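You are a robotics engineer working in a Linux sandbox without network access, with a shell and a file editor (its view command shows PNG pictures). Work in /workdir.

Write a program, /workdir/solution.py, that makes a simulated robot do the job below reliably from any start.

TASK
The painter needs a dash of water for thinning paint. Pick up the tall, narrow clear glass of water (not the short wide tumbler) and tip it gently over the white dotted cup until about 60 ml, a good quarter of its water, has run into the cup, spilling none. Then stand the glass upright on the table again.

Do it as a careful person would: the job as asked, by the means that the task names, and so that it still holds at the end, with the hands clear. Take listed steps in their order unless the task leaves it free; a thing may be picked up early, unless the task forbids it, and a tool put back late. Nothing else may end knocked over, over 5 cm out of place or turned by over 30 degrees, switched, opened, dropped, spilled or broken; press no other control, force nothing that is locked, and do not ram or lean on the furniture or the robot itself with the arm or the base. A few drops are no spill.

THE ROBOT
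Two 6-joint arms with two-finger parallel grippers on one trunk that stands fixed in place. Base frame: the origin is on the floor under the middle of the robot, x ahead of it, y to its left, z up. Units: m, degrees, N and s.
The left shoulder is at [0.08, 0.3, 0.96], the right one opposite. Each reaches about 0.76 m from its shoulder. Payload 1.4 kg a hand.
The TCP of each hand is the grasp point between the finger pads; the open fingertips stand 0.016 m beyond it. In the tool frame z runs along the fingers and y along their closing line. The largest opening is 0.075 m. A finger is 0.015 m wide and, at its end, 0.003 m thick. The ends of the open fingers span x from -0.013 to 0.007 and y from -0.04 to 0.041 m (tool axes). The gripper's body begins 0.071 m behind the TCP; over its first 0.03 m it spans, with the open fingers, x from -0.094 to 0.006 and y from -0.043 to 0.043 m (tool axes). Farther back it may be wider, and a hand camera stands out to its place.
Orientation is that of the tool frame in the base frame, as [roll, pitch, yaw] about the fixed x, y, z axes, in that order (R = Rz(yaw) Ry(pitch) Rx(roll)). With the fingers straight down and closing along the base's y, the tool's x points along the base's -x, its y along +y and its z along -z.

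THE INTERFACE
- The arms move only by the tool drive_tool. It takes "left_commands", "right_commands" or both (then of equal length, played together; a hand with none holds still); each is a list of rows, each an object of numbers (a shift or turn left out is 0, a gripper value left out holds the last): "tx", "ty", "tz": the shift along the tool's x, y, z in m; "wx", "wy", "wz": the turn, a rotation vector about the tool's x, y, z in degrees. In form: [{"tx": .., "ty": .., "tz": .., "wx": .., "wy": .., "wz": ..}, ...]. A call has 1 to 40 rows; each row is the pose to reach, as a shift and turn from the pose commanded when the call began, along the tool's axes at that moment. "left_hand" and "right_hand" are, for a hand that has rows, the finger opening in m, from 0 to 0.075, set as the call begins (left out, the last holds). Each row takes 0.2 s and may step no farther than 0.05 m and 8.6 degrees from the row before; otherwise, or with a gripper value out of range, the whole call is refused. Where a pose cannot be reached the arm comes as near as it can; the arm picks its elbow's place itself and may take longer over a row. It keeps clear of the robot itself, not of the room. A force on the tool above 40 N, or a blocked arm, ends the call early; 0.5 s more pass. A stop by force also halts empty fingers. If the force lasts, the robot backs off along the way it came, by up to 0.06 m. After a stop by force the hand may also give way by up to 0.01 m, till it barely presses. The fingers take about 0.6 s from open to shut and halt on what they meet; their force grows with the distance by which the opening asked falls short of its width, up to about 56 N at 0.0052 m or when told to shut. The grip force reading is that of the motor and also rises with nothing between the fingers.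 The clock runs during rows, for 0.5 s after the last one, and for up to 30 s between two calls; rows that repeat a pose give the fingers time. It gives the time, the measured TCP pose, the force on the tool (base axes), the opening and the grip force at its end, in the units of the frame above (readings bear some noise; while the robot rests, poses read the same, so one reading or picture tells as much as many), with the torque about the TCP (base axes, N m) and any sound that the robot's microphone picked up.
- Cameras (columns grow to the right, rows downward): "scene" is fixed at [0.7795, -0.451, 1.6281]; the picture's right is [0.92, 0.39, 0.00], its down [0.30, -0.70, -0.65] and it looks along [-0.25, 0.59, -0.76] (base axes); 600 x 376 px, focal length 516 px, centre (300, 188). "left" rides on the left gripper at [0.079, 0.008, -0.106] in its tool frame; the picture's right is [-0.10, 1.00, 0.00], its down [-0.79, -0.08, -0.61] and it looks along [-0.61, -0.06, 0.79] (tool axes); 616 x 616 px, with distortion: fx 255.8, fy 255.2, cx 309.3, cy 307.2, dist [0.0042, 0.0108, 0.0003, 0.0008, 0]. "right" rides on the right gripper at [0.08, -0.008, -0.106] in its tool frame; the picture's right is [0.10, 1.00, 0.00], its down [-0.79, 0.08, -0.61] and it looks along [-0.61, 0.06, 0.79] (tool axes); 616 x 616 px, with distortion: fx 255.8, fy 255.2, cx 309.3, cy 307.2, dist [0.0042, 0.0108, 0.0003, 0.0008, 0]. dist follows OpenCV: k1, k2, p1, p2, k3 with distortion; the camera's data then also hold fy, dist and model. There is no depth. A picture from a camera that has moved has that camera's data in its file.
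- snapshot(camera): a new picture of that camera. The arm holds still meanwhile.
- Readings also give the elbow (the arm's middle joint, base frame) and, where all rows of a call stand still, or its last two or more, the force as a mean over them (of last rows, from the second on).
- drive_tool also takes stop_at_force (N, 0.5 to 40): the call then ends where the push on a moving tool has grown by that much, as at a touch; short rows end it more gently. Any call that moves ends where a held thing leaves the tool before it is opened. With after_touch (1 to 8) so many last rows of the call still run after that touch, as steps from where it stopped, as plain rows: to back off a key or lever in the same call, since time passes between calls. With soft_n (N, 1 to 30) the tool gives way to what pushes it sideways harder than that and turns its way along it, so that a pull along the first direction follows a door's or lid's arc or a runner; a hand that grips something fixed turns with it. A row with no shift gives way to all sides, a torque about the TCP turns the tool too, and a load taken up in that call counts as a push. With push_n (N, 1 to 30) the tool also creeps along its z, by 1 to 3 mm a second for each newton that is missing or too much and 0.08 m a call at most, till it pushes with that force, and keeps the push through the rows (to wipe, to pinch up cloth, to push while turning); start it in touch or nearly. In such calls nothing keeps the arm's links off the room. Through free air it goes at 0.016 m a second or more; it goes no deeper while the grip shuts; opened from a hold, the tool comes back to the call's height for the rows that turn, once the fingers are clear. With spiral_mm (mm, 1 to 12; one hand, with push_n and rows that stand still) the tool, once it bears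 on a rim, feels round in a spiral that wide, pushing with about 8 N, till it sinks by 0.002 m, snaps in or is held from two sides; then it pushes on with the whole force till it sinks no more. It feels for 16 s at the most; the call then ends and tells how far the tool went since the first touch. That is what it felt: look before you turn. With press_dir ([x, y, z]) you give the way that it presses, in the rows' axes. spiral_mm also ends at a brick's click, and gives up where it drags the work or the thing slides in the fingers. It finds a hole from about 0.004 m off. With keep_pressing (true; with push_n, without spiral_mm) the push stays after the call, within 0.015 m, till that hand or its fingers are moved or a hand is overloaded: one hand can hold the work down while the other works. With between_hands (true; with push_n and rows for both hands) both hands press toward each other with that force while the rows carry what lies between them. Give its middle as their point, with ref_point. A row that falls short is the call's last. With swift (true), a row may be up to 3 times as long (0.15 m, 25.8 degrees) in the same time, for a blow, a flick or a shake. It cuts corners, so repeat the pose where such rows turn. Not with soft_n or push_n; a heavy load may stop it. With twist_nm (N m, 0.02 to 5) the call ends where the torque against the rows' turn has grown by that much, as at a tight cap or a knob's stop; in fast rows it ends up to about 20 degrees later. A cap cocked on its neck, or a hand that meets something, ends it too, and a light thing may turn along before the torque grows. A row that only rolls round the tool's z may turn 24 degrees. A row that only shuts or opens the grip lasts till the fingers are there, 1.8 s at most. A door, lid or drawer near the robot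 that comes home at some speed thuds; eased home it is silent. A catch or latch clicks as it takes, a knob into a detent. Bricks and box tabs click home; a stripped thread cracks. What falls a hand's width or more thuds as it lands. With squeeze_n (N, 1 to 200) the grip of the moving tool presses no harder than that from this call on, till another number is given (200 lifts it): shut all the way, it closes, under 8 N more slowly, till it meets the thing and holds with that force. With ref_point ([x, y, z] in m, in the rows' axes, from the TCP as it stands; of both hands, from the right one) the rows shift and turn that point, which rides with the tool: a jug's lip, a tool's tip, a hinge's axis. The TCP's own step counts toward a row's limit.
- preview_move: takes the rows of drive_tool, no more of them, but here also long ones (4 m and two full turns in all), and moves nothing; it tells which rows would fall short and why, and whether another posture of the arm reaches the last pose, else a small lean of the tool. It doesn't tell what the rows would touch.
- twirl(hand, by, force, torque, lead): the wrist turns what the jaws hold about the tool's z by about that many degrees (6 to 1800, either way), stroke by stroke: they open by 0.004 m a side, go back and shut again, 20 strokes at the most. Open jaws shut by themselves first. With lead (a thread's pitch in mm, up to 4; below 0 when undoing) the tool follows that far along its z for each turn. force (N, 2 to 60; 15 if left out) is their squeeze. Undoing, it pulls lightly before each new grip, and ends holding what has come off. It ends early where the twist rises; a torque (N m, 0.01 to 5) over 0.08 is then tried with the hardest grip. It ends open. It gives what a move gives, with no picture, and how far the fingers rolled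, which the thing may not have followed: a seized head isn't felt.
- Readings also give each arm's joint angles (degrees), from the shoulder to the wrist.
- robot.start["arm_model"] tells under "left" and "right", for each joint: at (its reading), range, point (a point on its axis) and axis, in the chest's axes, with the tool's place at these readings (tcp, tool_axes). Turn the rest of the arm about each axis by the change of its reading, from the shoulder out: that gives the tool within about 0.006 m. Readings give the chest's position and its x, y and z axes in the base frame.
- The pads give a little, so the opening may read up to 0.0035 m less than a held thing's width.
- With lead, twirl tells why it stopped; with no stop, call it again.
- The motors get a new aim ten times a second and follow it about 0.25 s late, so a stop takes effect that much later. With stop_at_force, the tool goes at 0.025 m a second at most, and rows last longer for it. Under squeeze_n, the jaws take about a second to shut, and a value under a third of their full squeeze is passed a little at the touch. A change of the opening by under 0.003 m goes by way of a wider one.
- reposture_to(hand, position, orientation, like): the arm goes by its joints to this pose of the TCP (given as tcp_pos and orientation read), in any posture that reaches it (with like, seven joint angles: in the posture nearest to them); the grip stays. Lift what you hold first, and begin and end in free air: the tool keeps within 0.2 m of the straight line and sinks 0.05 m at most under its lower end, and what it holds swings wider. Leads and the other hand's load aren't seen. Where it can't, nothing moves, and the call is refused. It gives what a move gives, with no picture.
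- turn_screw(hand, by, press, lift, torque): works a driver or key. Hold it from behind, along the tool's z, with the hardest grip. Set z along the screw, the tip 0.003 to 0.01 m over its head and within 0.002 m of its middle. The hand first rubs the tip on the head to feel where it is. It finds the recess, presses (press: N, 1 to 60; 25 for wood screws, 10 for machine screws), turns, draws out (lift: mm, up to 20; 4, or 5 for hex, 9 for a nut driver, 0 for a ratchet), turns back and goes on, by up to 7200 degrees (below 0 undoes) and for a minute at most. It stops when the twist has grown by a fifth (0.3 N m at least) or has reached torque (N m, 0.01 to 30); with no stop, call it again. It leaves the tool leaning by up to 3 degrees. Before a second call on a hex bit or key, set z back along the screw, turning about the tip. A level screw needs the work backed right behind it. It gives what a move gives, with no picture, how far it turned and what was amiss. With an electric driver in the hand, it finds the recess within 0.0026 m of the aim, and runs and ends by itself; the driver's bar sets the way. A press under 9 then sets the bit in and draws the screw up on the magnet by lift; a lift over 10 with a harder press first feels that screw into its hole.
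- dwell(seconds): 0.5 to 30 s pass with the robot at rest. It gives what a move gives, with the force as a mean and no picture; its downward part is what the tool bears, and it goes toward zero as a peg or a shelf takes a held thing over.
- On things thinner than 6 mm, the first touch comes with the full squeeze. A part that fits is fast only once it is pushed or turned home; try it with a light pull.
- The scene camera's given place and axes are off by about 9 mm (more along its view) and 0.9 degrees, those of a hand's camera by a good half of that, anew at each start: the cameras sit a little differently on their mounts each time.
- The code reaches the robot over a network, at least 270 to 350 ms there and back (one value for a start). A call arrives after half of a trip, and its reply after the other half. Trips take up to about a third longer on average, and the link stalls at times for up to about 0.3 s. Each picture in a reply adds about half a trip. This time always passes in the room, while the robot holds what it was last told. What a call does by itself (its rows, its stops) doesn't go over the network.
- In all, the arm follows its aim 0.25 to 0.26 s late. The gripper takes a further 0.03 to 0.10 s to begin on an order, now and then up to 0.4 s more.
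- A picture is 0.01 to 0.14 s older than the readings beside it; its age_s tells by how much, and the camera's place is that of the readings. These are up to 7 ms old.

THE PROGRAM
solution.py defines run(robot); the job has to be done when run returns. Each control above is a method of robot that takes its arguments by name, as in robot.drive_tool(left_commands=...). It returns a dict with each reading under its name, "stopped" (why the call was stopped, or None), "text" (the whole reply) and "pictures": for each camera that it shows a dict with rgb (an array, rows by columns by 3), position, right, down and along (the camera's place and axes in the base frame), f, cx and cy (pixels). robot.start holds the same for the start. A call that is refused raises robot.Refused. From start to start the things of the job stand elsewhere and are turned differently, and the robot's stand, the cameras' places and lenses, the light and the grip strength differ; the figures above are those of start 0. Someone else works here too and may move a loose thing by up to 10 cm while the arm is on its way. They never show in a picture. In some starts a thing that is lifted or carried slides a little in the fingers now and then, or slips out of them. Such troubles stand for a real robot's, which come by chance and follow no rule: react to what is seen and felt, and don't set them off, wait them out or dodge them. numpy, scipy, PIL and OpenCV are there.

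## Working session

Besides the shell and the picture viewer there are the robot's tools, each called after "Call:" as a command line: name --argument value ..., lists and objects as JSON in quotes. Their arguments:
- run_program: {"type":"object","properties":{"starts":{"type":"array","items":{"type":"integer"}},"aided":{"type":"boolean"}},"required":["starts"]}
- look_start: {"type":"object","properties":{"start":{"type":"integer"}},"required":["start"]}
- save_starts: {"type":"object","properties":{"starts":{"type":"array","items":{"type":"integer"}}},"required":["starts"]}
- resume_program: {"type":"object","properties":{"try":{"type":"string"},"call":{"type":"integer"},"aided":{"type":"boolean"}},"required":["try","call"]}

Start 0 reads:
clock: 0.0
left_tcp_pos: [0.3932, 0.3008, 0.8928]
left_orientation: [179.3, -0.8, 179.5]
left_wrist_force: [0.1, 0.4, 0.1]
left_torque: [0.04, -0.03, 0.0]
left_width: 0.075
left_grasp_force: 0.1
left_joint angles: [0.3, 26.3, 0.0, 92.2, 62.3, 90.7, -0.2]
left_elbow: [0.197, 0.299, 1.1971]
right_tcp_pos: [0.397, -0.3029, 0.8842]
right_orientation: [-179.6, 0.0, 180.0]
right_wrist_force: [-0.9, -0.6, 0.2]
right_torque: [0.02, -0.03, -0.01]
right_width: 0.075
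right_grasp_force: 0.1
right_joint angles: [-0.3, 26.8, 0.0, 93.3, 59.9, 90.4, -0.3]
right_elbow: [0.1989, -0.3009, 1.1961]
chest position: [-0.0001, -0.0001, 0.96]
chest axes: [[1.0, 0.0, 0.0], [0.0, 1.0, 0.0], [0.0, 0.0, 1.0]]
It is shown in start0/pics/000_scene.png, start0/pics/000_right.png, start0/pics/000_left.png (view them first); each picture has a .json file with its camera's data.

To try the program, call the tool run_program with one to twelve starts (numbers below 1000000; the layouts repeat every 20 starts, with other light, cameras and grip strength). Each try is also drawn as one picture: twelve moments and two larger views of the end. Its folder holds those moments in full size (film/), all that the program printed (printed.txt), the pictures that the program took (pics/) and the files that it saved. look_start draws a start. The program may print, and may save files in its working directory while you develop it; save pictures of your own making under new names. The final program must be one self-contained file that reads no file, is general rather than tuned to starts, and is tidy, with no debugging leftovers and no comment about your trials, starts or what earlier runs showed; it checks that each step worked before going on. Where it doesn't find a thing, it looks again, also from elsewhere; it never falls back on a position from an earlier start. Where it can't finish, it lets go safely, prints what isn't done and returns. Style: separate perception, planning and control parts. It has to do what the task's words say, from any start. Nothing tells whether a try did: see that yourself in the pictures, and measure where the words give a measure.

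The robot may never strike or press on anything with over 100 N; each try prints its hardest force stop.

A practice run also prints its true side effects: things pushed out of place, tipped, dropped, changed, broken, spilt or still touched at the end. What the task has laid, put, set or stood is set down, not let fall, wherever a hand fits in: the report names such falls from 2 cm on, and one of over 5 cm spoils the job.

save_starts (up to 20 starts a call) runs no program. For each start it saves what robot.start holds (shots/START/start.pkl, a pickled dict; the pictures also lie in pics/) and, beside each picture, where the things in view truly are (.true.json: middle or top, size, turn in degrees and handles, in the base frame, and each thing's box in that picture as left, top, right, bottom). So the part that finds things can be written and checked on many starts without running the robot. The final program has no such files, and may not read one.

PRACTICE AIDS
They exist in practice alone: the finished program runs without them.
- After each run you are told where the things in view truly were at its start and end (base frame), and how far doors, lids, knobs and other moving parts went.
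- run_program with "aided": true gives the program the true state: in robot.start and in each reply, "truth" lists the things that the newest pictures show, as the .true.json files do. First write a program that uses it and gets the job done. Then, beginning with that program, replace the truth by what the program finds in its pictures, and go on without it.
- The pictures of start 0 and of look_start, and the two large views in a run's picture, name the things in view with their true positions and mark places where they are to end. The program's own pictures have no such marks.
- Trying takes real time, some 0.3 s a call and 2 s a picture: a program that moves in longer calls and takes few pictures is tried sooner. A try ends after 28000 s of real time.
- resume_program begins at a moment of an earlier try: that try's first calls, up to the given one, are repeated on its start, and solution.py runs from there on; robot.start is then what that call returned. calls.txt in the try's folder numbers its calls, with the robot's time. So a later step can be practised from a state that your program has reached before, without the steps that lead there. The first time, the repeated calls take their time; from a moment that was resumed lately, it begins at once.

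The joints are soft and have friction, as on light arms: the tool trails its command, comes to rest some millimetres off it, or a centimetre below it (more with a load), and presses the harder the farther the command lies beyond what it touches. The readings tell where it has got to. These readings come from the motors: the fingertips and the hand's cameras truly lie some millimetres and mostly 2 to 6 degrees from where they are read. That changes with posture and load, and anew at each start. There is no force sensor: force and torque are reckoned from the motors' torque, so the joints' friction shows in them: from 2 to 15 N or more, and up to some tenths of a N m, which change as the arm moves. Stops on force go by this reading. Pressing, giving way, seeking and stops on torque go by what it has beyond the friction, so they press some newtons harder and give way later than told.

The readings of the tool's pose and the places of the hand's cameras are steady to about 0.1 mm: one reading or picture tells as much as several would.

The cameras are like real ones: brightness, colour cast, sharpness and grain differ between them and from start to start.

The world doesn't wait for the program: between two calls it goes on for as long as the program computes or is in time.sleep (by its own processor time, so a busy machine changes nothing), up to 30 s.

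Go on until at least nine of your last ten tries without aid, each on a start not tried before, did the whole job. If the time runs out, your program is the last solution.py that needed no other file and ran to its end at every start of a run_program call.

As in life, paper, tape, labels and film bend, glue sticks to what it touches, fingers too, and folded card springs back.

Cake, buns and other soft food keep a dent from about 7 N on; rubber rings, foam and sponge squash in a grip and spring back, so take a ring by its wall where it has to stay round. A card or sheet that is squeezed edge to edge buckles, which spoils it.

```bash
cd /workdir; ls -laR . | head -60; cat start0/pics/*.json; nproc; free -g; python3 -c "import numpy, scipy, cv2, PIL; print(numpy.__version__, scipy.__version__, cv2.__version__, PIL.__version__)"; pip list 2>/dev/null
```

```text
.:
total 16
drwxr-xr-x  4 agent agent 4096 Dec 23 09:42 .
drwxr-xr-x 22 root  root  4096 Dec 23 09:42 ..
drwxr-xr-x  2 agent agent 4096 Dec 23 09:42 pics
drwxr-xr-x  3 agent agent 4096 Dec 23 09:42 start0

./pics:
total 8
drwxr-xr-x 2 agent agent 4096 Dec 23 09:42 .
drwxr-xr-x 4 agent agent 4096 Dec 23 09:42 ..

./start0:
total 12
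drwxr-xr-x 3 agent agent 4096 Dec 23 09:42 .
drwxr-xr-x 4 agent agent 4096 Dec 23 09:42 ..
drwxr-xr-x 2 agent agent 4096 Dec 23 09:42 pics

./start0/pics:
total 1296
drwxr-xr-x 2 agent agent   4096 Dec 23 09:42 .
drwxr-xr-x 3 agent agent   4096 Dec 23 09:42 ..
-rw-r--r-- 1 agent agent    275 Jan  1  1970 000_left.json
-rw-r--r-- 1 agent agent 541483 Jan  1  1970 000_left.png
-rw-r--r-- 1 agent agent    277 Jan  1  1970 000_right.json
-rw-r--r-- 1 agent agent 422936 Jan  1  1970 000_right.png
-rw-r--r-- 1 agent agent    195 Jan  1  1970 000_scene.json
-rw-r--r-- 1 agent agent 333421 Jan  1  1970 000_scene.png
{"position": [0.3159, 0.3082, 1.0007], "right": [0.1062, 0.9943, 0.0099], "down": [0.7951, -0.0909, 0.5996], "along": [0.597, -0.0558, -0.8003], "f": 255.8, "cx": 309.3, "cy": 307.2, "fy": 255.2, "dist": [0.0042, 0.0108, 0.0003, 0.0008, 0], "model": "radial", "age_s": 0.024}{"position": [0.3171, -0.3101, 0.9898], "right": [-0.0975, 0.9952, -0.0085], "down": [0.7873, 0.0824, 0.6111], "along": [0.6088, 0.0529, -0.7915], "f": 255.8, "cx": 309.3, "cy": 307.2, "fy": 255.2, "dist": [0.0042, 0.0108, 0.0003, 0.0008, 0], "model": "radial", "age_s": 0.043}{"position": [0.7795, -0.451, 1.6281], "right": [0.9214, 0.3887, 0.0], "down": [0.2968, -0.7035, -0.6458], "along": [-0.251, 0.595, -0.7635], "f": 516.5, "cx": 300.0, "cy": 188.0, "age_s": 0.022}2
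               total        used        free      shared  buff/cache   available
Mem:               3           0           3           0           0           3
Swap:              0           0           0
2.3.5 1.16.1 4.12.0 12.3.0
```

View /workdir/start0/pics/000_scene.png

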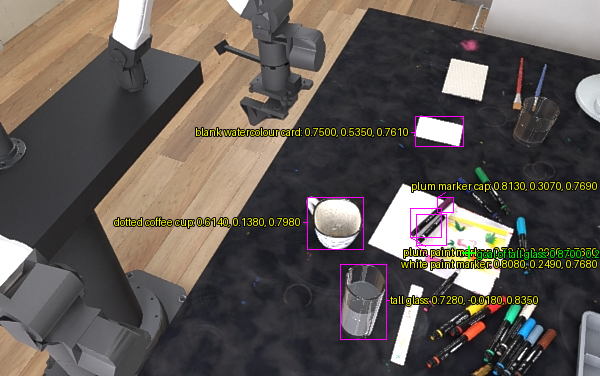

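View /workdir/start0/pics/000_right.png

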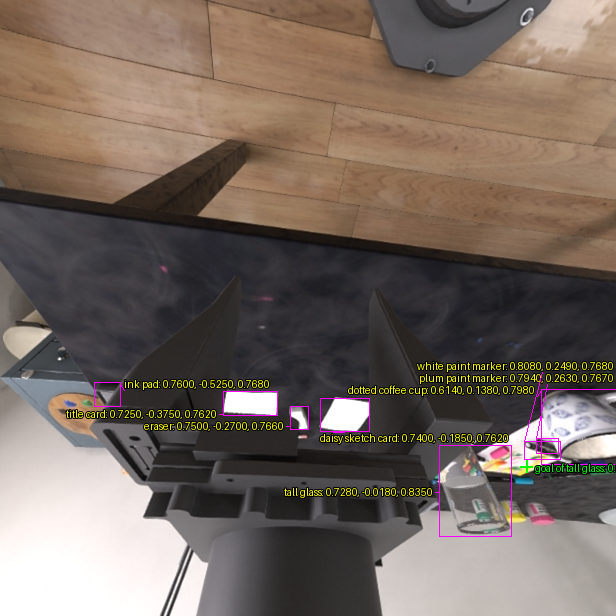

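View /workdir/start0/pics/000_left.png

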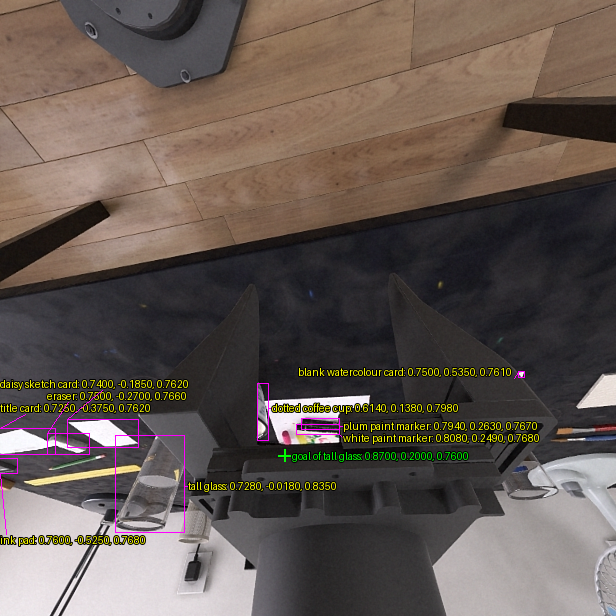

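Call:
save_starts --starts '[0,1,2,3,4,5,6,7,8,9,10,11,12,13,14,15,16,17,18,19]'

```text
shots/0: start.pkl, pics/000_scene.true.json, pics/000_right.true.json, pics/000_left.true.json
shots/1: start.pkl, pics/000_scene.true.json, pics/000_right.true.json, pics/000_left.true.json
shots/2: start.pkl, pics/000_scene.true.json, pics/000_right.true.json, pics/000_left.true.json
shots/3: start.pkl, pics/000_scene.true.json, pics/000_right.true.json, pics/000_left.true.json
shots/4: start.pkl, pics/000_scene.true.json, pics/000_right.true.json, pics/000_left.true.json
shots/5: start.pkl, pics/000_scene.true.json, pics/000_right.true.json, pics/000_left.true.json
shots/6: start.pkl, pics/000_scene.true.json, pics/000_right.true.json, pics/000_left.true.json
shots/7: start.pkl, pics/000_scene.true.json, pics/000_right.true.json, pics/000_left.true.json
shots/8: start.pkl, pics/000_scene.true.json, pics/000_right.true.json, pics/000_left.true.json
shots/9: start.pkl, pics/000_scene.true.json, pics/000_right.true.json, pics/000_left.true.json
shots/10: start.pkl, pics/000_scene.true.json, pics/000_right.true.json, pics/000_left.true.json
shots/11: start.pkl, pics/000_scene.true.json, pics/000_right.true.json, pics/000_left.true.json
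shots/12: start.pkl, pics/000_scene.true.json, pics/000_right.true.json, pics/000_left.true.json
shots/13: start.pkl, pics/000_scene.true.json, pics/000_right.true.json, pics/000_left.true.json
shots/14: start.pkl, pics/000_scene.true.json, pics/000_right.true.json, pics/000_left.true.json
shots/15: start.pkl, pics/000_scene.true.json, pics/000_right.true.json, pics/000_left.true.json
shots/16: start.pkl, pics/000_scene.true.json, pics/000_right.true.json, pics/000_left.true.json
shots/17: start.pkl, pics/000_scene.true.json, pics/000_right.true.json, pics/000_left.true.json
shots/18: start.pkl, pics/000_scene.true.json, pics/000_right.true.json, pics/000_left.true.json
shots/19: start.pkl, pics/000_scene.true.json, pics/000_right.true.json, pics/000_left.true.json
```

```bash
cd /workdir; ls -R shots/0; cat shots/0/pics/000_scene.true.json; echo; cat shots/0/pics/000_right.true.json; echo; python3 -c "
import pickle, pprint
s=pickle.load(open('shots/0/start.pkl','rb'))
for k,v in s.items():
    if k=='pictures':
        for c,p in v.items(): print(c,{a:(b.shape if hasattr(b,'shape') and a=='rgb' else b) for a,b in p.items()})
    else:
        print(k, ':'); pprint.pprint(v, width=200)
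"
```

```text
shots/0:
pics
start.pkl

shots/0/pics:
000_left.json
000_left.png
000_left.true.json
000_right.json
000_right.png
000_right.true.json
000_scene.json
000_scene.png
000_scene.true.json
{"time_s": 0.0, "things": [{"name": "tall glass", "centre": [0.728, -0.018, 0.835], "size": [0.064, 0.062, 0.15], "yaw": -131.0, "tilt": 0, "foot_top_z": [0.76, 0.91], "box": [340, 264, 386, 339]}, {"name": "dotted coffee cup", "centre": [0.614, 0.138, 0.798], "size": [0.099, 0.129, 0.076], "yaw": -88.0, "tilt": 0, "foot_top_z": [0.76, 0.836], "box": [307, 197, 363, 249]}, {"name": "painting table", "top": [0.87, 0.2, 0.76], "size": [1.56, 0.86], "yaw": -90.0}, {"name": "title card", "centre": [0.725, -0.375, 0.762], "corners": [[0.765, -0.437, 0.76], [0.761, -0.31, 0.76], [0.685, -0.313, 0.76], [0.689, -0.44, 0.76]], "top_z": 0.763, "own_corners": [[0.685, -0.313, 0.76], [0.689, -0.44, 0.76], [0.765, -0.437, 0.76], [0.761, -0.31, 0.76]], "lies_open": 1.0}, {"name": "eraser", "centre": [0.75, -0.27, 0.766], "size": [0.062, 0.022, 0.012], "yaw": -164.0, "tilt": 0, "foot_top_z": [0.76, 0.772]}, {"name": "daisy sketch card", "centre": [0.74, -0.185, 0.762], "corners": [[0.795, -0.153, 0.76], [0.691, -0.144, 0.76], [0.684, -0.217, 0.76], [0.789, -0.226, 0.76]], "top_z": 0.763, "own_corners": [[0.691, -0.144, 0.76], [0.684, -0.217, 0.76], [0.789, -0.226, 0.76], [0.795, -0.153, 0.76]], "lies_open": 1.0}, {"name": "plum paint marker", "centre": [0.794, 0.263, 0.767], "size": [0.012, 0.012, 0.124], "yaw": -125.0, "tilt": 89, "foot_top_z": [0.76, 0.774], "box": [410, 208, 441, 237]}, {"name": "ink pad", "centre": [0.76, -0.525, 0.768], "size": [0.11, 0.144, 0.016], "yaw": -90.0, "tilt": 0, "foot_top_z": [0.76, 0.776]}, {"name": "white paint marker", "centre": [0.808, 0.249, 0.768], "size":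 [0.012, 0.012, 0.124], "yaw": -155.0, "tilt": 89, "foot_top_z": [0.761, 0.774], "box": [416, 214, 446, 245]}, {"name": "plum marker cap", "centre": [0.813, 0.307, 0.769], "size": [0.015, 0.014, 0.04], "yaw": -126.0, "tilt": 89, "foot_top_z": [0.761, 0.777], "box": [437, 197, 453, 212]}, {"name": "blank watercolour card", "centre": [0.75, 0.535, 0.761], "corners": [[0.805, 0.502, 0.76], [0.8, 0.576, 0.76], [0.695, 0.568, 0.76], [0.7, 0.495, 0.76]], "top_z": 0.763, "own_corners": [[0.695, 0.568, 0.76], [0.7, 0.495, 0.76], [0.805, 0.502, 0.76], [0.8, 0.576, 0.76]], "lies_open": 1.0, "box": [415, 116, 463, 146]}]}
{"time_s": 0.0, "things": [{"name": "tall glass", "centre": [0.728, -0.018, 0.835], "size": [0.064, 0.062, 0.15], "yaw": -131.0, "tilt": 0, "foot_top_z": [0.76, 0.91], "box": [439, 445, 511, 536]}, {"name": "dotted coffee cup", "centre": [0.614, 0.138, 0.798], "size": [0.099, 0.129, 0.076], "yaw": -88.0, "tilt": 0, "foot_top_z": [0.76, 0.836], "box": [541, 389, 625, 464]}, {"name": "painting table", "top": [0.87, 0.2, 0.76], "size": [1.56, 0.86], "yaw": -90.0}, {"name": "title card", "centre": [0.725, -0.375, 0.762], "corners": [[0.765, -0.437, 0.76], [0.761, -0.31, 0.76], [0.685, -0.313, 0.76], [0.689, -0.44, 0.76]], "top_z": 0.763, "own_corners": [[0.685, -0.313, 0.76], [0.689, -0.44, 0.76], [0.765, -0.437, 0.76], [0.761, -0.31, 0.76]], "lies_open": 1.0, "box": [223, 391, 277, 415]}, {"name": "eraser", "centre": [0.75, -0.27, 0.766], "size": [0.062, 0.022, 0.012], "yaw": -164.0, "tilt": 0, "foot_top_z": [0.76, 0.772], "box": [290, 406, 308, 429]}, {"name": "daisy sketch card", "centre": [0.74, -0.185, 0.762], "corners": [[0.795, -0.153, 0.76], [0.691, -0.144, 0.76], [0.684, -0.217, 0.76], [0.789, -0.226, 0.76]], "top_z": 0.763, "own_corners": [[0.691, -0.144, 0.76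], [0.684, -0.217, 0.76], [0.789, -0.226, 0.76], [0.795, -0.153, 0.76]], "lies_open": 1.0, "box": [320, 398, 369, 431]}, {"name": "plum paint marker", "centre": [0.794, 0.263, 0.767], "size": [0.012, 0.012, 0.124], "yaw": -125.0, "tilt": 89, "foot_top_z": [0.76, 0.774], "box": [536, 438, 558, 453]}, {"name": "ink pad", "centre": [0.76, -0.525, 0.768], "size": [0.11, 0.144, 0.016], "yaw": -90.0, "tilt": 0, "foot_top_z": [0.76, 0.776], "box": [94, 382, 120, 406]}, {"name": "white paint marker", "centre": [0.808, 0.249, 0.768], "size": [0.012, 0.012, 0.124], "yaw": -155.0, "tilt": 89, "foot_top_z": [0.761, 0.774], "box": [524, 441, 560, 459]}, {"name": "plum marker cap", "centre": [0.813, 0.307, 0.769], "size": [0.015, 0.014, 0.04], "yaw": -126.0, "tilt": 89, "foot_top_z": [0.761, 0.777]}, {"name": "blank watercolour card", "centre": [0.75, 0.535, 0.761], "corners": [[0.805, 0.502, 0.76], [0.8, 0.576, 0.76], [0.695, 0.568, 0.76], [0.7, 0.495, 0.76]], "top_z": 0.763, "own_corners": [[0.695, 0.568, 0.76], [0.7, 0.495, 0.76], [0.805, 0.502, 0.76], [0.8, 0.576, 0.76]], "lies_open": 1.0}]}
stopped :
None
text :
('clock: 0.0\n'
 'left_tcp_pos: [0.3932, 0.3008, 0.8928]\n'
 'left_orientation: [179.3, -0.8, 179.5]\n'
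 'left_wrist_force: [0.1, 0.4, 0.1]\n'
 'left_torque: [0.04, -0.03, 0.0]\n'
 'left_width: 0.075\n'
 'left_grasp_force: 0.1\n'
 'left_joint angles: [0.3, 26.3, 0.0, 92.2, 62.3, 90.7, -0.2]\n'
 'left_elbow: [0.197, 0.299, 1.1971]\n'
 'right_tcp_pos: [0.397, -0.3029, 0.8842]\n'
 'right_orientation: [-179.6, 0.0, 180.0]\n'
 'right_wrist_force: [-0.9, -0.6, 0.2]\n'
 'right_torque: [0.02, -0.03, -0.01]\n'
 'right_width: 0.075\n'
 'right_grasp_force: 0.1\n'
 'right_joint angles: [-0.3, 26.8, 0.0, 93.3, 59.9, 90.4, -0.3]\n'
 'right_elbow: [0.1989, -0.3009, 1.1961]\n'
 'chest position: [-0.0001, -0.0001, 0.96]\n'
 'chest axes: [[1.0, 0.0, 0.0], [0.0, 1.0, 0.0], [0.0, 0.0, 1.0]]')
clock :
0.0
left_tcp_pos :
[0.3932, 0.3008, 0.8928]
left_orientation :
[179.3, -0.8, 179.5]
left_wrist_force :
[0.1, 0.4, 0.1]
left_torque :
[0.04, -0.03, 0.0]
left_width :
0.075
left_grasp_force :
0.1
left_joint angles :
[0.3, 26.3, 0.0, 92.2, 62.3, 90.7, -0.2]
left_elbow :
[0.197, 0.299, 1.1971]
right_tcp_pos :
[0.397, -0.3029, 0.8842]
right_orientation :
[-179.6, 0.0, 180.0]
right_wrist_force :
[-0.9, -0.6, 0.2]
right_torque :
[0.02, -0.03, -0.01]
right_width :
0.075
right_grasp_force :
0.1
right_joint angles :
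[-0.3, 26.8, 0.0, 93.3, 59.9, 90.4, -0.3]
right_elbow :
[0.1989, -0.3009, 1.1961]
chest position :
[-0.0001, -0.0001, 0.96]
chest axes :
[[1.0, 0.0, 0.0], [0.0, 1.0, 0.0], [0.0, 0.0, 1.0]]
scene {'position': array([ 0.7795, -0.451 ,  1.6281]), 'right': array([0.9214, 0.3887, 0.    ]), 'down': array([ 0.2968, -0.7035, -0.6458]), 'along': array([-0.251 ,  0.595 , -0.7635]), 'f': 516.5, 'cx': 300.0, 'cy': 188.0, 'age_s': 0.022, 'rgb': (376, 600, 3)}
right {'position': array([ 0.3171, -0.3101,  0.9898]), 'right': array([-0.0975,  0.9952, -0.0085]), 'down': array([0.7873, 0.0824, 0.6111]), 'along': array([ 0.6088,  0.0529, -0.7915]), 'f': 255.8, 'cx': 309.3, 'cy': 307.2, 'fy': 255.2, 'dist': array([0.0042, 0.0108, 0.0003, 0.0008, 0.    ]), 'model': 'radial', 'age_s': 0.043, 'rgb': (616, 616, 3)}
left {'position': array([0.3159, 0.3082, 1.0007]), 'right': array([0.1062, 0.9943, 0.0099]), 'down': array([ 0.7951, -0.0909,  0.5996]), 'along': array([ 0.597 , -0.0558, -0.8003]), 'f': 255.8, 'cx': 309.3, 'cy': 307.2, 'fy': 255.2, 'dist': array([0.0042, 0.0108, 0.0003, 0.0008, 0.    ]), 'model': 'radial', 'age_s': 0.024, 'rgb': (616, 616, 3)}
arm_model :
{'left': {'at': [0.25, 26.3, 0.0, 92.2, 62.32, 90.73, -0.21],
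          'axis': [[0.0, 0.0, -1.0], [0.0044, 1.0, 0.0], [0.0, 0.0, 0.0], [0.0044, 1.0, 0.0], [0.0044, 1.0, 0.0], [0.9999, -0.0044, -0.0142], [0.0142, -0.0127, 0.9998]],
          'point': [[0.06, 0.3, -0.0409], [0.08, 0.2999, 0.0], [0.08, 0.2999, 0.0], [0.197, 0.2994, 0.2367], [0.4409, 0.2983, 0.1725], [0.4794, 0.2982, 0.0979], [0.4394, 0.2988, 0.0632]],
          'range': [[-148.0, 173.0], [-88.0, 118.0], [0.0, 0.0], [2.0, 175.0], [-88.0, 88.0], [2.0, 178.0], [-118.0, 118.0]],
          'slides': [False, False, False, False, False, False, False],
          'tcp': [0.3935, 0.3008, -0.0671],
          'tool_axes': [[-0.9999, 0.0081, 0.0143], [0.0082, 0.9999, 0.0126], [-0.0142, 0.0127, -0.9998]]},
 'right': {'at': [-0.27, 26.79, 0.0, 93.33, 59.89, 90.41, -0.29],
           'axis': [[0.0, 0.0, 1.0], [0.0048, 1.0, 0.0], [0.0, 0.0, 0.0], [0.0048, 1.0, 0.0], [0.0048, 1.0, 0.0], [-1.0, 0.0048, 0.0002], [-0.0002, -0.0072, -1.0]],
           'point': [[0.06, -0.3, -0.0409], [0.08, -0.3001, 0.0], [0.08, -0.3001, 0.0], [0.199, -0.3006, 0.2357], [0.441, -0.3018, 0.1646], [0.4805, -0.302, 0.0906], [0.441, -0.3021, 0.0553]],
           'range': [[-148.0, 173.0], [-88.0, 118.0], [0.0, 0.0], [2.0, 175.0], [-88.0, 88.0], [2.0, 178.0], [-118.0, 118.0]],
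           'slides': [False, False, False, False, False, False, False],
           'tcp': [0.397, -0.303, -0.0757],
           'tool_axes': [[-1.0, -0.0004, 0.0002], [-0.0004, 1.0, -0.0072], [-0.0002, -0.0072, -1.0]]}}
```

```bash
cd /workdir; cat > dump.py <<'E'
import json,pickle,numpy as np, cv2
ims=[]
for i in range(20):
    t=json.load(open(f'shots/{i}/pics/000_scene.true.json'))
    s=pickle.load(open(f'shots/{i}/start.pkl','rb'))
    d={x['name']:x for x in t['things']}
    g=d['tall glass'];c=d['dotted coffee cup'];tb=d['painting table']
    print(i,g['centre'],g['size'],c['centre'],c['size'],c['yaw'],tb['top'],tb['size'],tb['yaw'],s['pictures']['scene']['position'],s['pictures']['scene']['along'], s['pictures']['scene']['f'],s['left_tcp_pos'],s['right_tcp_pos'],s['chest position'])
    print('    ',[k for k in d])
    im=s['pictures']['scene']['rgb'][:,:,::-1].copy()
    cv2.putText(im,str(i),(5,25),0,0.9,(0,255,255),2)
    ims.append(im)
for k in range(0,20,6):
    part=ims[k:k+6]
    while len(part)<6: part.append(np.zeros_like(ims[0]))
    cv2.imwrite(f'/tmp/m{k}.png',np.vstack([np.hstack(part[0:2]),np.hstack(part[2:4]),np.hstack(part[4:6])]))
E
python3 dump.py
```

```text
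0 [0.728, -0.018, 0.835] [0.064, 0.062, 0.15] [0.614, 0.138, 0.798] [0.099, 0.129, 0.076] -88.0 [0.87, 0.2, 0.76] [1.56, 0.86] -90.0 [ 0.7795 -0.451   1.6281] [-0.251   0.595  -0.7635] 516.5 [0.3932, 0.3008, 0.8928] [0.397, -0.3029, 0.8842] [-0.0001, -0.0001, 0.96]
     ['tall glass', 'dotted coffee cup', 'painting table', 'title card', 'eraser', 'daisy sketch card', 'plum paint marker', 'ink pad', 'white paint marker', 'plum marker cap', 'blank watercolour card']
1 [0.594, 0.041, 0.835] [0.064, 0.062, 0.15] [0.602, 0.161, 0.798] [0.099, 0.129, 0.076] 79.0 [0.82, 0.25, 0.76] [1.56, 0.86] -90.0 [0.9616 0.0292 1.6184] [-0.589   0.0818 -0.804 ] 516.5 [0.3981, 0.2993, 0.8852] [0.3971, -0.2999, 0.8846] [0.0, 0.0, 0.9601]
     ['tall glass', 'dotted coffee cup', 'painting table', 'title card', 'eraser', 'daisy sketch card', 'plum paint marker', 'white paint marker', 'plum marker cap', 'stained backing sheet', 'pink marker cap', 'drawing pencil', 'dark blue marker cap', 'blank watercolour card', 'flower painting', 'pink paint marker']
2 [0.518, -0.053, 0.835] [0.064, 0.062, 0.15] [0.543, 0.248, 0.798] [0.099, 0.129, 0.076] -85.0 [0.82, 0.25, 0.76] [1.56, 0.86] -90.0 [ 0.4841 -0.4659  1.6115] [-0.101   0.6712 -0.7344] 516.5 [0.3941, 0.2997, 0.8913] [0.3996, -0.2998, 0.8844] [-0.0, 0.0002, 0.9601]
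     ['tall glass', 'dotted coffee cup', 'painting table', 'title card', 'eraser', 'daisy sketch card', 'plum paint marker', 'white paint marker', 'plum marker cap', 'white marker cap', 'stained backing sheet', 'drawing pencil', 'pink marker cap', 'dark blue marker cap', 'blank watercolour card', 'flower painting']
3 [0.526, -0.151, 0.835] [0.064, 0.062, 0.15] [0.543, 0.15, 0.798] [0.099, 0.129, 0.076] -105.0 [0.82, 0.2, 0.76] [1.56, 0.86] -90.0 [ 0.7231 -0.3609  1.6014] [-0.377   0.454  -0.8073] 469.2 [0.3979, 0.2997, 0.8858] [0.3981, -0.3008, 0.8848] [-0.0001, 0.0001, 0.96]
     ['tall glass', 'dotted coffee cup', 'painting table', 'title card', 'eraser', 'daisy sketch card', 'plum paint marker', 'white paint marker', 'plum marker cap', 'ink pad', 'white marker cap', 'blank watercolour card', 'stained backing sheet', 'drawing pencil', 'dark blue marker cap', 'pink marker cap']
4 [0.551, -0.029, 0.835] [0.064, 0.062, 0.15] [0.609, 0.207, 0.798] [0.099, 0.129, 0.076] 19.0 [0.82, 0.2, 0.76] [1.56, 0.86] -90.0 [ 0.32   -0.5023  1.5454] [ 0.1676  0.6437 -0.7467] 354.5 [0.3971, 0.2997, 0.8859] [0.3976, -0.2976, 0.8848] [-0.0, 0.0, 0.9601]
     ['tall glass', 'dotted coffee cup', 'painting table', 'title card', 'eraser', 'daisy sketch card', 'plum paint marker', 'white paint marker', 'plum marker cap', 'ink pad', 'white marker cap', 'blank watercolour card', 'stained backing sheet', 'drawing pencil', 'dark blue marker cap', 'pink marker cap']
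5 [0.539, 0.023, 0.835] [0.064, 0.062, 0.15] [0.593, 0.153, 0.798] [0.099, 0.129, 0.076] -126.0 [0.82, 0.25, 0.76] [1.56, 0.86] -90.0 [ 1.1598 -0.0098  1.3547] [-0.857   0.0082 -0.5152] 516.5 [0.3966, 0.3, 0.8856] [0.3985, -0.3008, 0.8848] [0.0, 0.0001, 0.96]
     ['tall glass', 'dotted coffee cup', 'painting table', 'title card', 'eraser', 'daisy sketch card', 'ink pad', 'plum paint marker', 'white paint marker', 'stained backing sheet', 'pink marker cap', 'drawing pencil', 'blank watercolour card', 'flower painting', 'pink paint marker']
6 [0.649, 0.079, 0.835] [0.064, 0.062, 0.15] [0.629, 0.2, 0.798] [0.099, 0.129, 0.076] 86.0 [0.87, 0.25, 0.76] [1.56, 0.86] -90.0 [0.9558 0.3194 1.567 ] [-0.5501 -0.2949 -0.7813] 516.5 [0.3979, 0.2992, 0.8858] [0.3991, -0.2968, 0.8847] [-0.0002, -0.0, 0.9601]
     ['tall glass', 'dotted coffee cup', 'painting table', 'title card', 'eraser', 'daisy sketch card', 'ink pad', 'plum marker cap', 'stained backing sheet']Traceback (most recent call last):
  File "/workdir/dump.py", line 7, in <module>
    g=d['tall glass'];c=d['dotted coffee cup'];tb=d['painting table']
                                                  ~^^^^^^^^^^^^^^^^^^
KeyError: 'painting table'
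```

View /tmp/m0.png

```text
The path /tmp/m0.png does not exist. Please provide a valid path.
```

```bash
cd /workdir; cat > dump.py <<'E'
import json,pickle,numpy as np, cv2
ims=[]
for i in range(20):
    s=pickle.load(open(f'shots/{i}/start.pkl','rb'))
    d={}
    for c in ('left','right','scene'):
        t=json.load(open(f'shots/{i}/pics/000_{c}.true.json'))
        d.update({x['name']:x for x in t['things']})
    g=d['tall glass'];c=d['dotted coffee cup'];tb=d.get('painting table',{})
    print(i,g['centre'],g.get('box'),c['centre'],c['yaw'],c.get('box'),tb.get('top'),tb.get('yaw'),s['pictures']['scene']['position'],s['pictures']['scene']['along'], s['pictures']['scene']['f'],s['pictures']['scene']['rgb'].shape, s['pictures']['left']['rgb'].shape,s['pictures']['left']['f'], g['size'],c['size'])
    im=s['pictures']['scene']['rgb'][:,:,::-1].copy()
    cv2.putText(im,str(i),(5,25),0,0.9,(0,255,255),2)
    ims.append(im)
for k in range(0,20,6):
    part=ims[k:k+6]
    while len(part)<6: part.append(np.zeros_like(ims[0]))
    cv2.imwrite(f'/tmp/m{k}.png',np.vstack([np.hstack(part[0:2]),np.hstack(part[2:4]),np.hstack(part[4:6])]))
E
python3 dump.py
```

```text
0 [0.728, -0.018, 0.835] [340, 264, 386, 339] [0.614, 0.138, 0.798] -88.0 [307, 197, 363, 249] [0.87, 0.2, 0.76] -90.0 [ 0.7795 -0.451   1.6281] [-0.251   0.595  -0.7635] 516.5 (376, 600, 3) (616, 616, 3) 255.8 [0.064, 0.062, 0.15] [0.099, 0.129, 0.076]
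1 [0.594, 0.041, 0.835] [257, 254, 299, 329] [0.602, 0.161, 0.798] 79.0 [323, 255, 384, 331] [0.82, 0.25, 0.76] -90.0 [0.9616 0.0292 1.6184] [-0.589   0.0818 -0.804 ] 516.5 (376, 600, 3) (616, 616, 3) 255.8 [0.064, 0.062, 0.15] [0.099, 0.129, 0.076]
2 [0.518, -0.053, 0.835] [330, 287, 376, 367] [0.543, 0.248, 0.798] -85.0 [346, 177, 410, 228] [0.82, 0.25, 0.76] -90.0 [ 0.4841 -0.4659  1.6115] [-0.101   0.6712 -0.7344] 516.5 (376, 600, 3) (616, 616, 3) 255.8 [0.064, 0.062, 0.15] [0.099, 0.129, 0.076]
3 [0.526, -0.151, 0.835] [269, 275, 309, 342] [0.543, 0.15, 0.798] -105.0 [374, 182, 425, 239] [0.82, 0.2, 0.76] -90.0 [ 0.7231 -0.3609  1.6014] [-0.377   0.454  -0.8073] 469.2 (376, 600, 3) (616, 616, 3) 255.8 [0.064, 0.062, 0.15] [0.099, 0.129, 0.076]
4 [0.551, -0.029, 0.835] [321, 194, 350, 245] [0.609, 0.207, 0.798] 19.0 [306, 143, 340, 183] [0.82, 0.2, 0.76] -90.0 [ 0.32   -0.5023  1.5454] [ 0.1676  0.6437 -0.7467] 354.5 (376, 600, 3) (616, 616, 3) 255.8 [0.064, 0.062, 0.15] [0.099, 0.129, 0.076]
5 [0.539, 0.023, 0.835] [301, 216, 345, 319] [0.593, 0.153, 0.798] -126.0 [375, 276, 454, 349] [0.82, 0.25, 0.76] -90.0 [ 1.1598 -0.0098  1.3547] [-0.857   0.0082 -0.5152] 516.5 (376, 600, 3) (616, 616, 3) 255.8 [0.064, 0.062, 0.15] [0.099, 0.129, 0.076]
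6 [0.649, 0.079, 0.835] [230, 245, 275, 324] [0.629, 0.2, 0.798] 86.0 [287, 275, 365, 340] [0.87, 0.25, 0.76] -90.0 [0.9558 0.3194 1.567 ] [-0.5501 -0.2949 -0.7813] 516.5 (376, 600, 3) (616, 616, 3) 255.8 [0.064, 0.062, 0.15] [0.099, 0.129, 0.076]
7 [0.564, -0.015, 0.835] [201, 191, 250, 273] [0.588, 0.209, 0.798] 66.0 [287, 283, 379, 353] None None [0.8778 0.3648 1.5488] [-0.5101 -0.3681 -0.7774] 516.5 (376, 600, 3) (616, 616, 3) 255.8 [0.064, 0.062, 0.15] [0.099, 0.129, 0.076]
8 [0.708, 0.026, 0.835] [353, 163, 385, 220] [0.58, 0.212, 0.798] -142.0 [286, 148, 321, 185] [0.82, 0.25, 0.76] -90.0 [ 0.3305 -0.5515  1.5141] [ 0.2127  0.6745 -0.707 ] 368.0 (376, 600, 3) (616, 616, 3) 255.8 [0.064, 0.062, 0.15] [0.099, 0.129, 0.076]
9 [0.556, -0.084, 0.835] [176, 178, 224, 269] [0.542, 0.162, 0.798] 162.0 [255, 286, 328, 376] [0.77, 0.2, 0.76] -90.0 [0.7854 0.5191 1.4293] [-0.4413 -0.6193 -0.6494] 516.5 (376, 600, 3) (616, 616, 3) 255.8 [0.064, 0.062, 0.15] [0.099, 0.129, 0.076]
10 [0.684, -0.052, 0.835] [185, 193, 232, 263] [0.656, 0.16, 0.798] 124.0 [279, 264, 340, 338] [0.87, 0.2, 0.76] -90.0 [0.8759 0.3373 1.6453] [-0.3862 -0.3667 -0.8464] 516.5 (376, 600, 3) (616, 616, 3) 255.8 [0.064, 0.062, 0.15] [0.099, 0.129, 0.076]
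11 [0.534, -0.072, 0.835] [257, 256, 301, 339] [0.557, 0.076, 0.798] 164.0 [323, 243, 402, 305] [0.82, 0.2, 0.76] -90.0 [ 0.8746 -0.2899  1.5561] [-0.5622  0.3759 -0.7367] 516.5 (376, 600, 3) (616, 616, 3) 255.8 [0.064, 0.062, 0.15] [0.099, 0.129, 0.076]
12 [0.526, -0.098, 0.835] [266, 272, 311, 354] [0.551, 0.069, 0.798] -147.0 [347, 251, 407, 312] [0.82, 0.2, 0.76] -90.0 [ 0.8247 -0.3231  1.57  ] [-0.5073  0.4087 -0.7587] 516.5 (376, 600, 3) (616, 616, 3) 255.8 [0.064, 0.062, 0.15] [0.099, 0.129, 0.076]
13 [0.585, -0.101, 0.835] [222, 249, 269, 341] [0.608, 0.068, 0.798] -51.0 [331, 258, 393, 325] None None [ 1.0856 -0.1864  1.4824] [-0.7247  0.2348 -0.6478] 516.5 (376, 600, 3) (616, 616, 3) 255.8 [0.064, 0.062, 0.15] [0.099, 0.129, 0.076]
14 [0.703, -0.099, 0.835] [341, 271, 389, 346] [0.6, 0.037, 0.798] 173.0 [314, 205, 381, 261] [0.82, 0.15, 0.76] -90.0 [ 0.7838 -0.429   1.6141] [-0.313   0.5077 -0.8026] 516.5 (376, 600, 3) (616, 616, 3) 255.8 [0.064, 0.062, 0.15] [0.099, 0.129, 0.076]
15 [0.625, -0.195, 0.835] [334, 286, 387, 372] [0.626, 0.006, 0.798] -43.0 [337, 199, 416, 258] [0.87, 0.2, 0.76] -90.0 [ 0.6314 -0.5554  1.5424] [-0.1633  0.647  -0.7448] 516.5 (376, 600, 3) (616, 616, 3) 255.8 [0.064, 0.062, 0.15] [0.099, 0.129, 0.076]
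16 [0.655, -0.025, 0.835] [313, 286, 357, 370] [0.555, 0.129, 0.798] -150.0 [335, 227, 396, 284] [0.87, 0.2, 0.76] -90.0 [ 0.9454 -0.2954  1.5581] [-0.5577  0.4105 -0.7214] 516.5 (376, 600, 3) (616, 616, 3) 255.8 [0.064, 0.062, 0.15] [0.099, 0.129, 0.076]
17 [0.565, -0.086, 0.835] [205, 169, 249, 257] [0.562, 0.072, 0.798] -37.0 [221, 264, 294, 331] None None [0.675  0.59   1.4385] [-0.2779 -0.7252 -0.63  ] 516.5 (376, 600, 3) (616, 616, 3) 255.8 [0.064, 0.062, 0.15] [0.099, 0.129, 0.076]
18 [0.747, 0.027, 0.835] [363, 169, 394, 224] [0.596, 0.25, 0.798] -66.0 [274, 153, 316, 185] [0.87, 0.25, 0.76] -90.0 [ 0.2817 -0.5504  1.5041] [ 0.288   0.6704 -0.6838] 358.5 (376, 600, 3) (616, 616, 3) 255.8 [0.064, 0.062, 0.15] [0.099, 0.129, 0.076]
19 [0.622, -0.044, 0.835] [306, 259, 336, 315] [0.569, 0.234, 0.798] -150.0 [352, 189, 391, 230] [0.82, 0.2, 0.76] -90.0 [ 0.9475 -0.4892  1.9023] [-0.3967  0.4702 -0.7884] 516.5 (376, 600, 3) (616, 616, 3) 255.8 [0.064, 0.062, 0.15] [0.099, 0.129, 0.076]
```

View /tmp/m0.png

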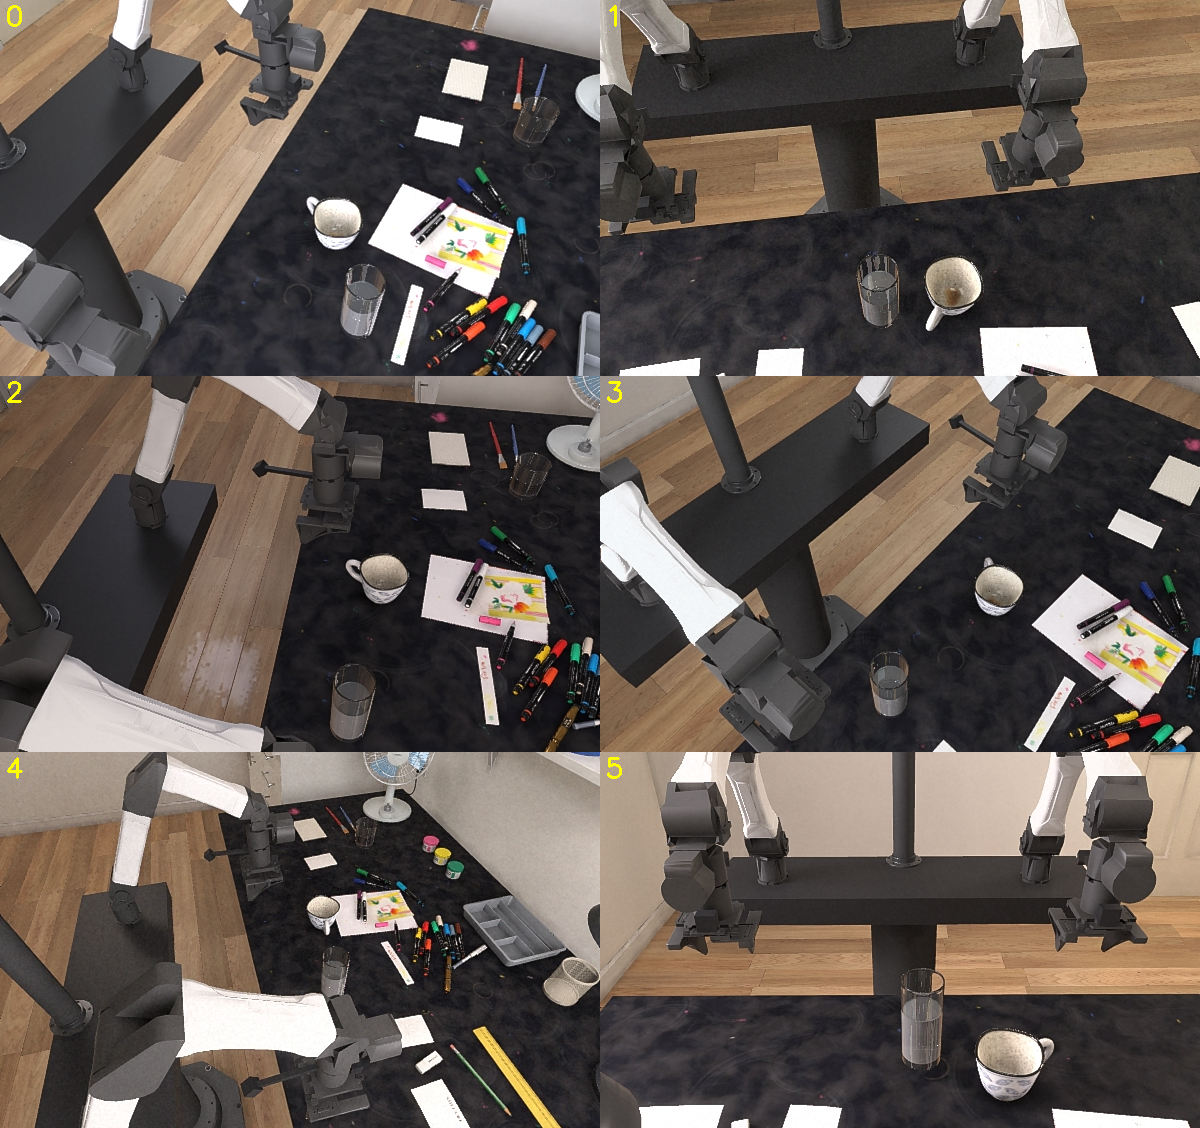

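View /tmp/m6.png

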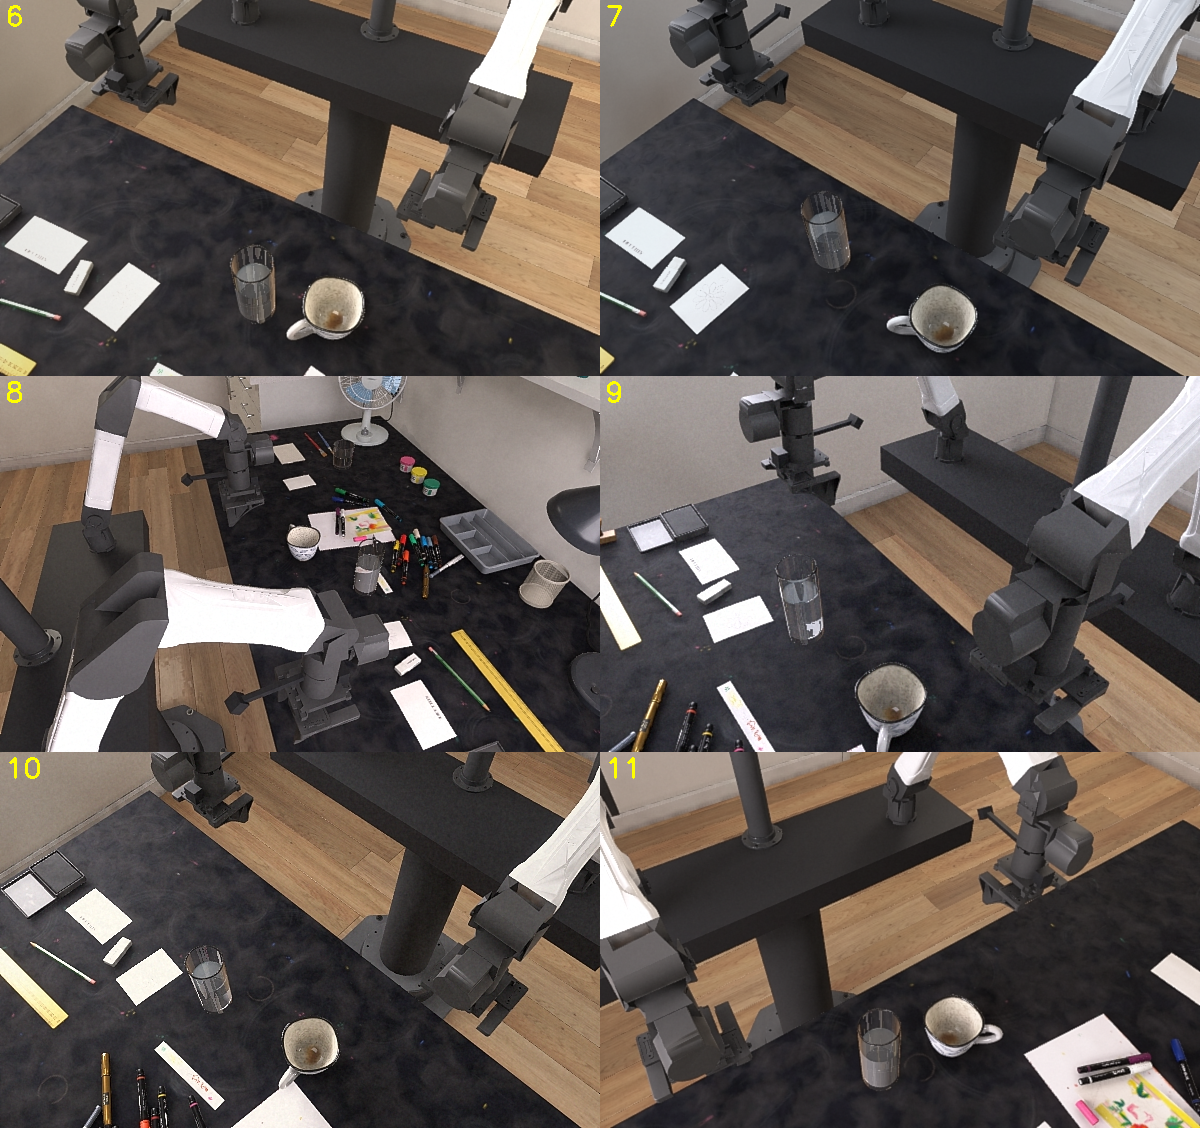

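View /tmp/m12.png

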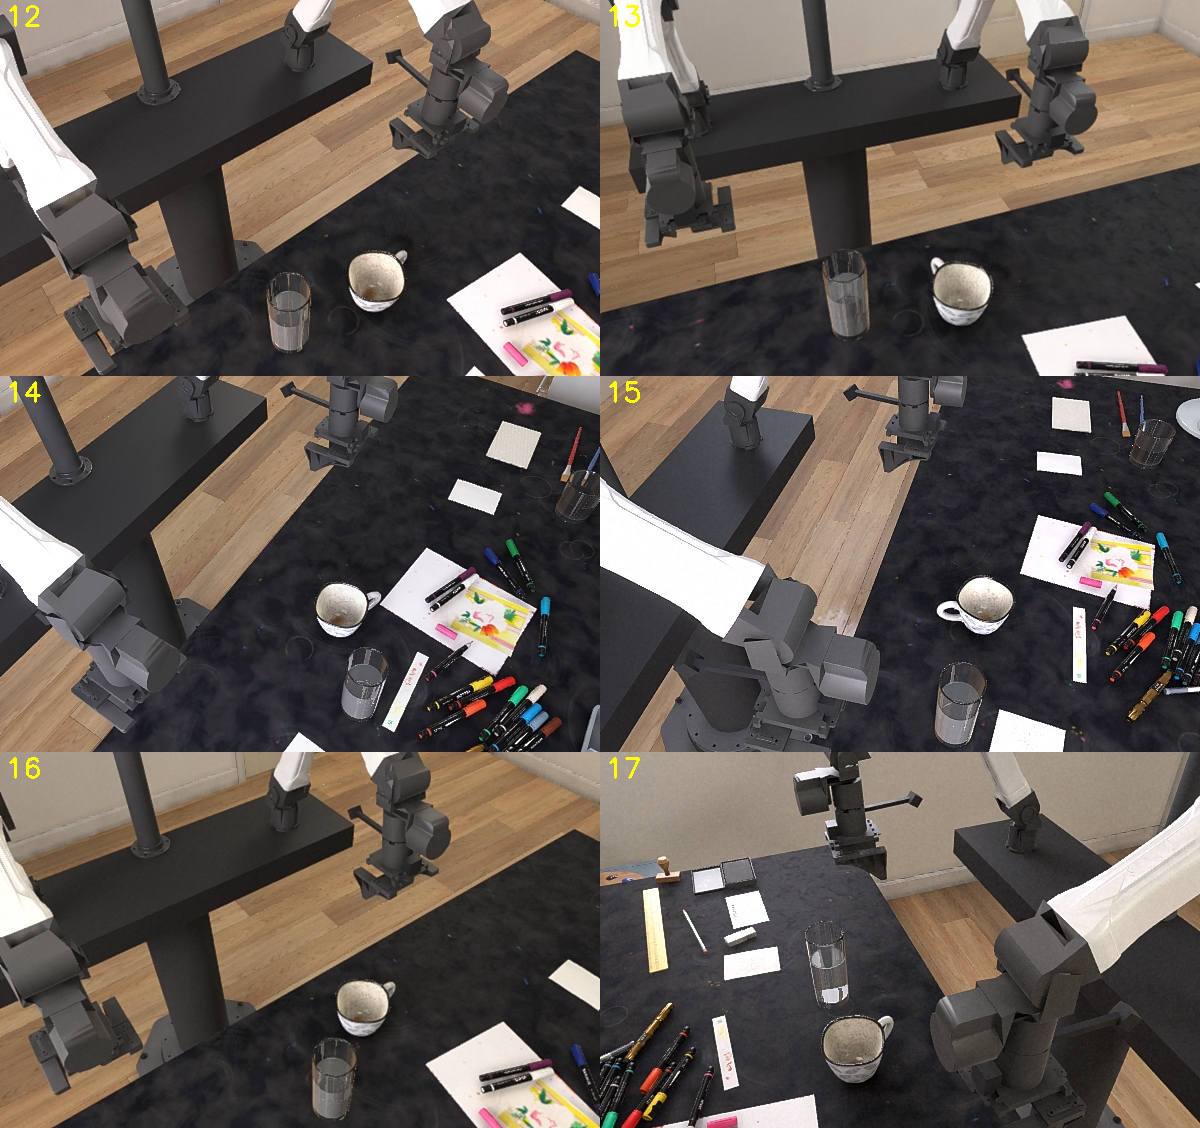

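```bash
cd /workdir; cat > crops.py <<'E'
import json,pickle,numpy as np, cv2
G=[];C=[]
for i in range(20):
    s=pickle.load(open(f'shots/{i}/start.pkl','rb'))
    t=json.load(open(f'shots/{i}/pics/000_scene.true.json'))
    d={x['name']:x for x in t['things']}
    im=s['pictures']['scene']['rgb'][:,:,::-1].copy()
    im=cv2.copyMakeBorder(im,100,100,100,100,cv2.BORDER_CONSTANT)
    b=d['tall glass']['box'];cx=(b[0]+b[2])//2+100;cy=(b[1]+b[3])//2+100
    g=cv2.resize(im[cy-55:cy+55,cx-35:cx+35],None,fx=3,fy=3,interpolation=cv2.INTER_CUBIC);cv2.putText(g,str(i),(5,25),0,0.7,(0,255,255),2);G.append(g)
G.append(G[0]*0)
cv2.imwrite('/tmp/g.png',np.vstack([np.hstack(G[k:k+7]) for k in (0,7,14)]))
E
python3 crops.py
```

```text
(no output)
```

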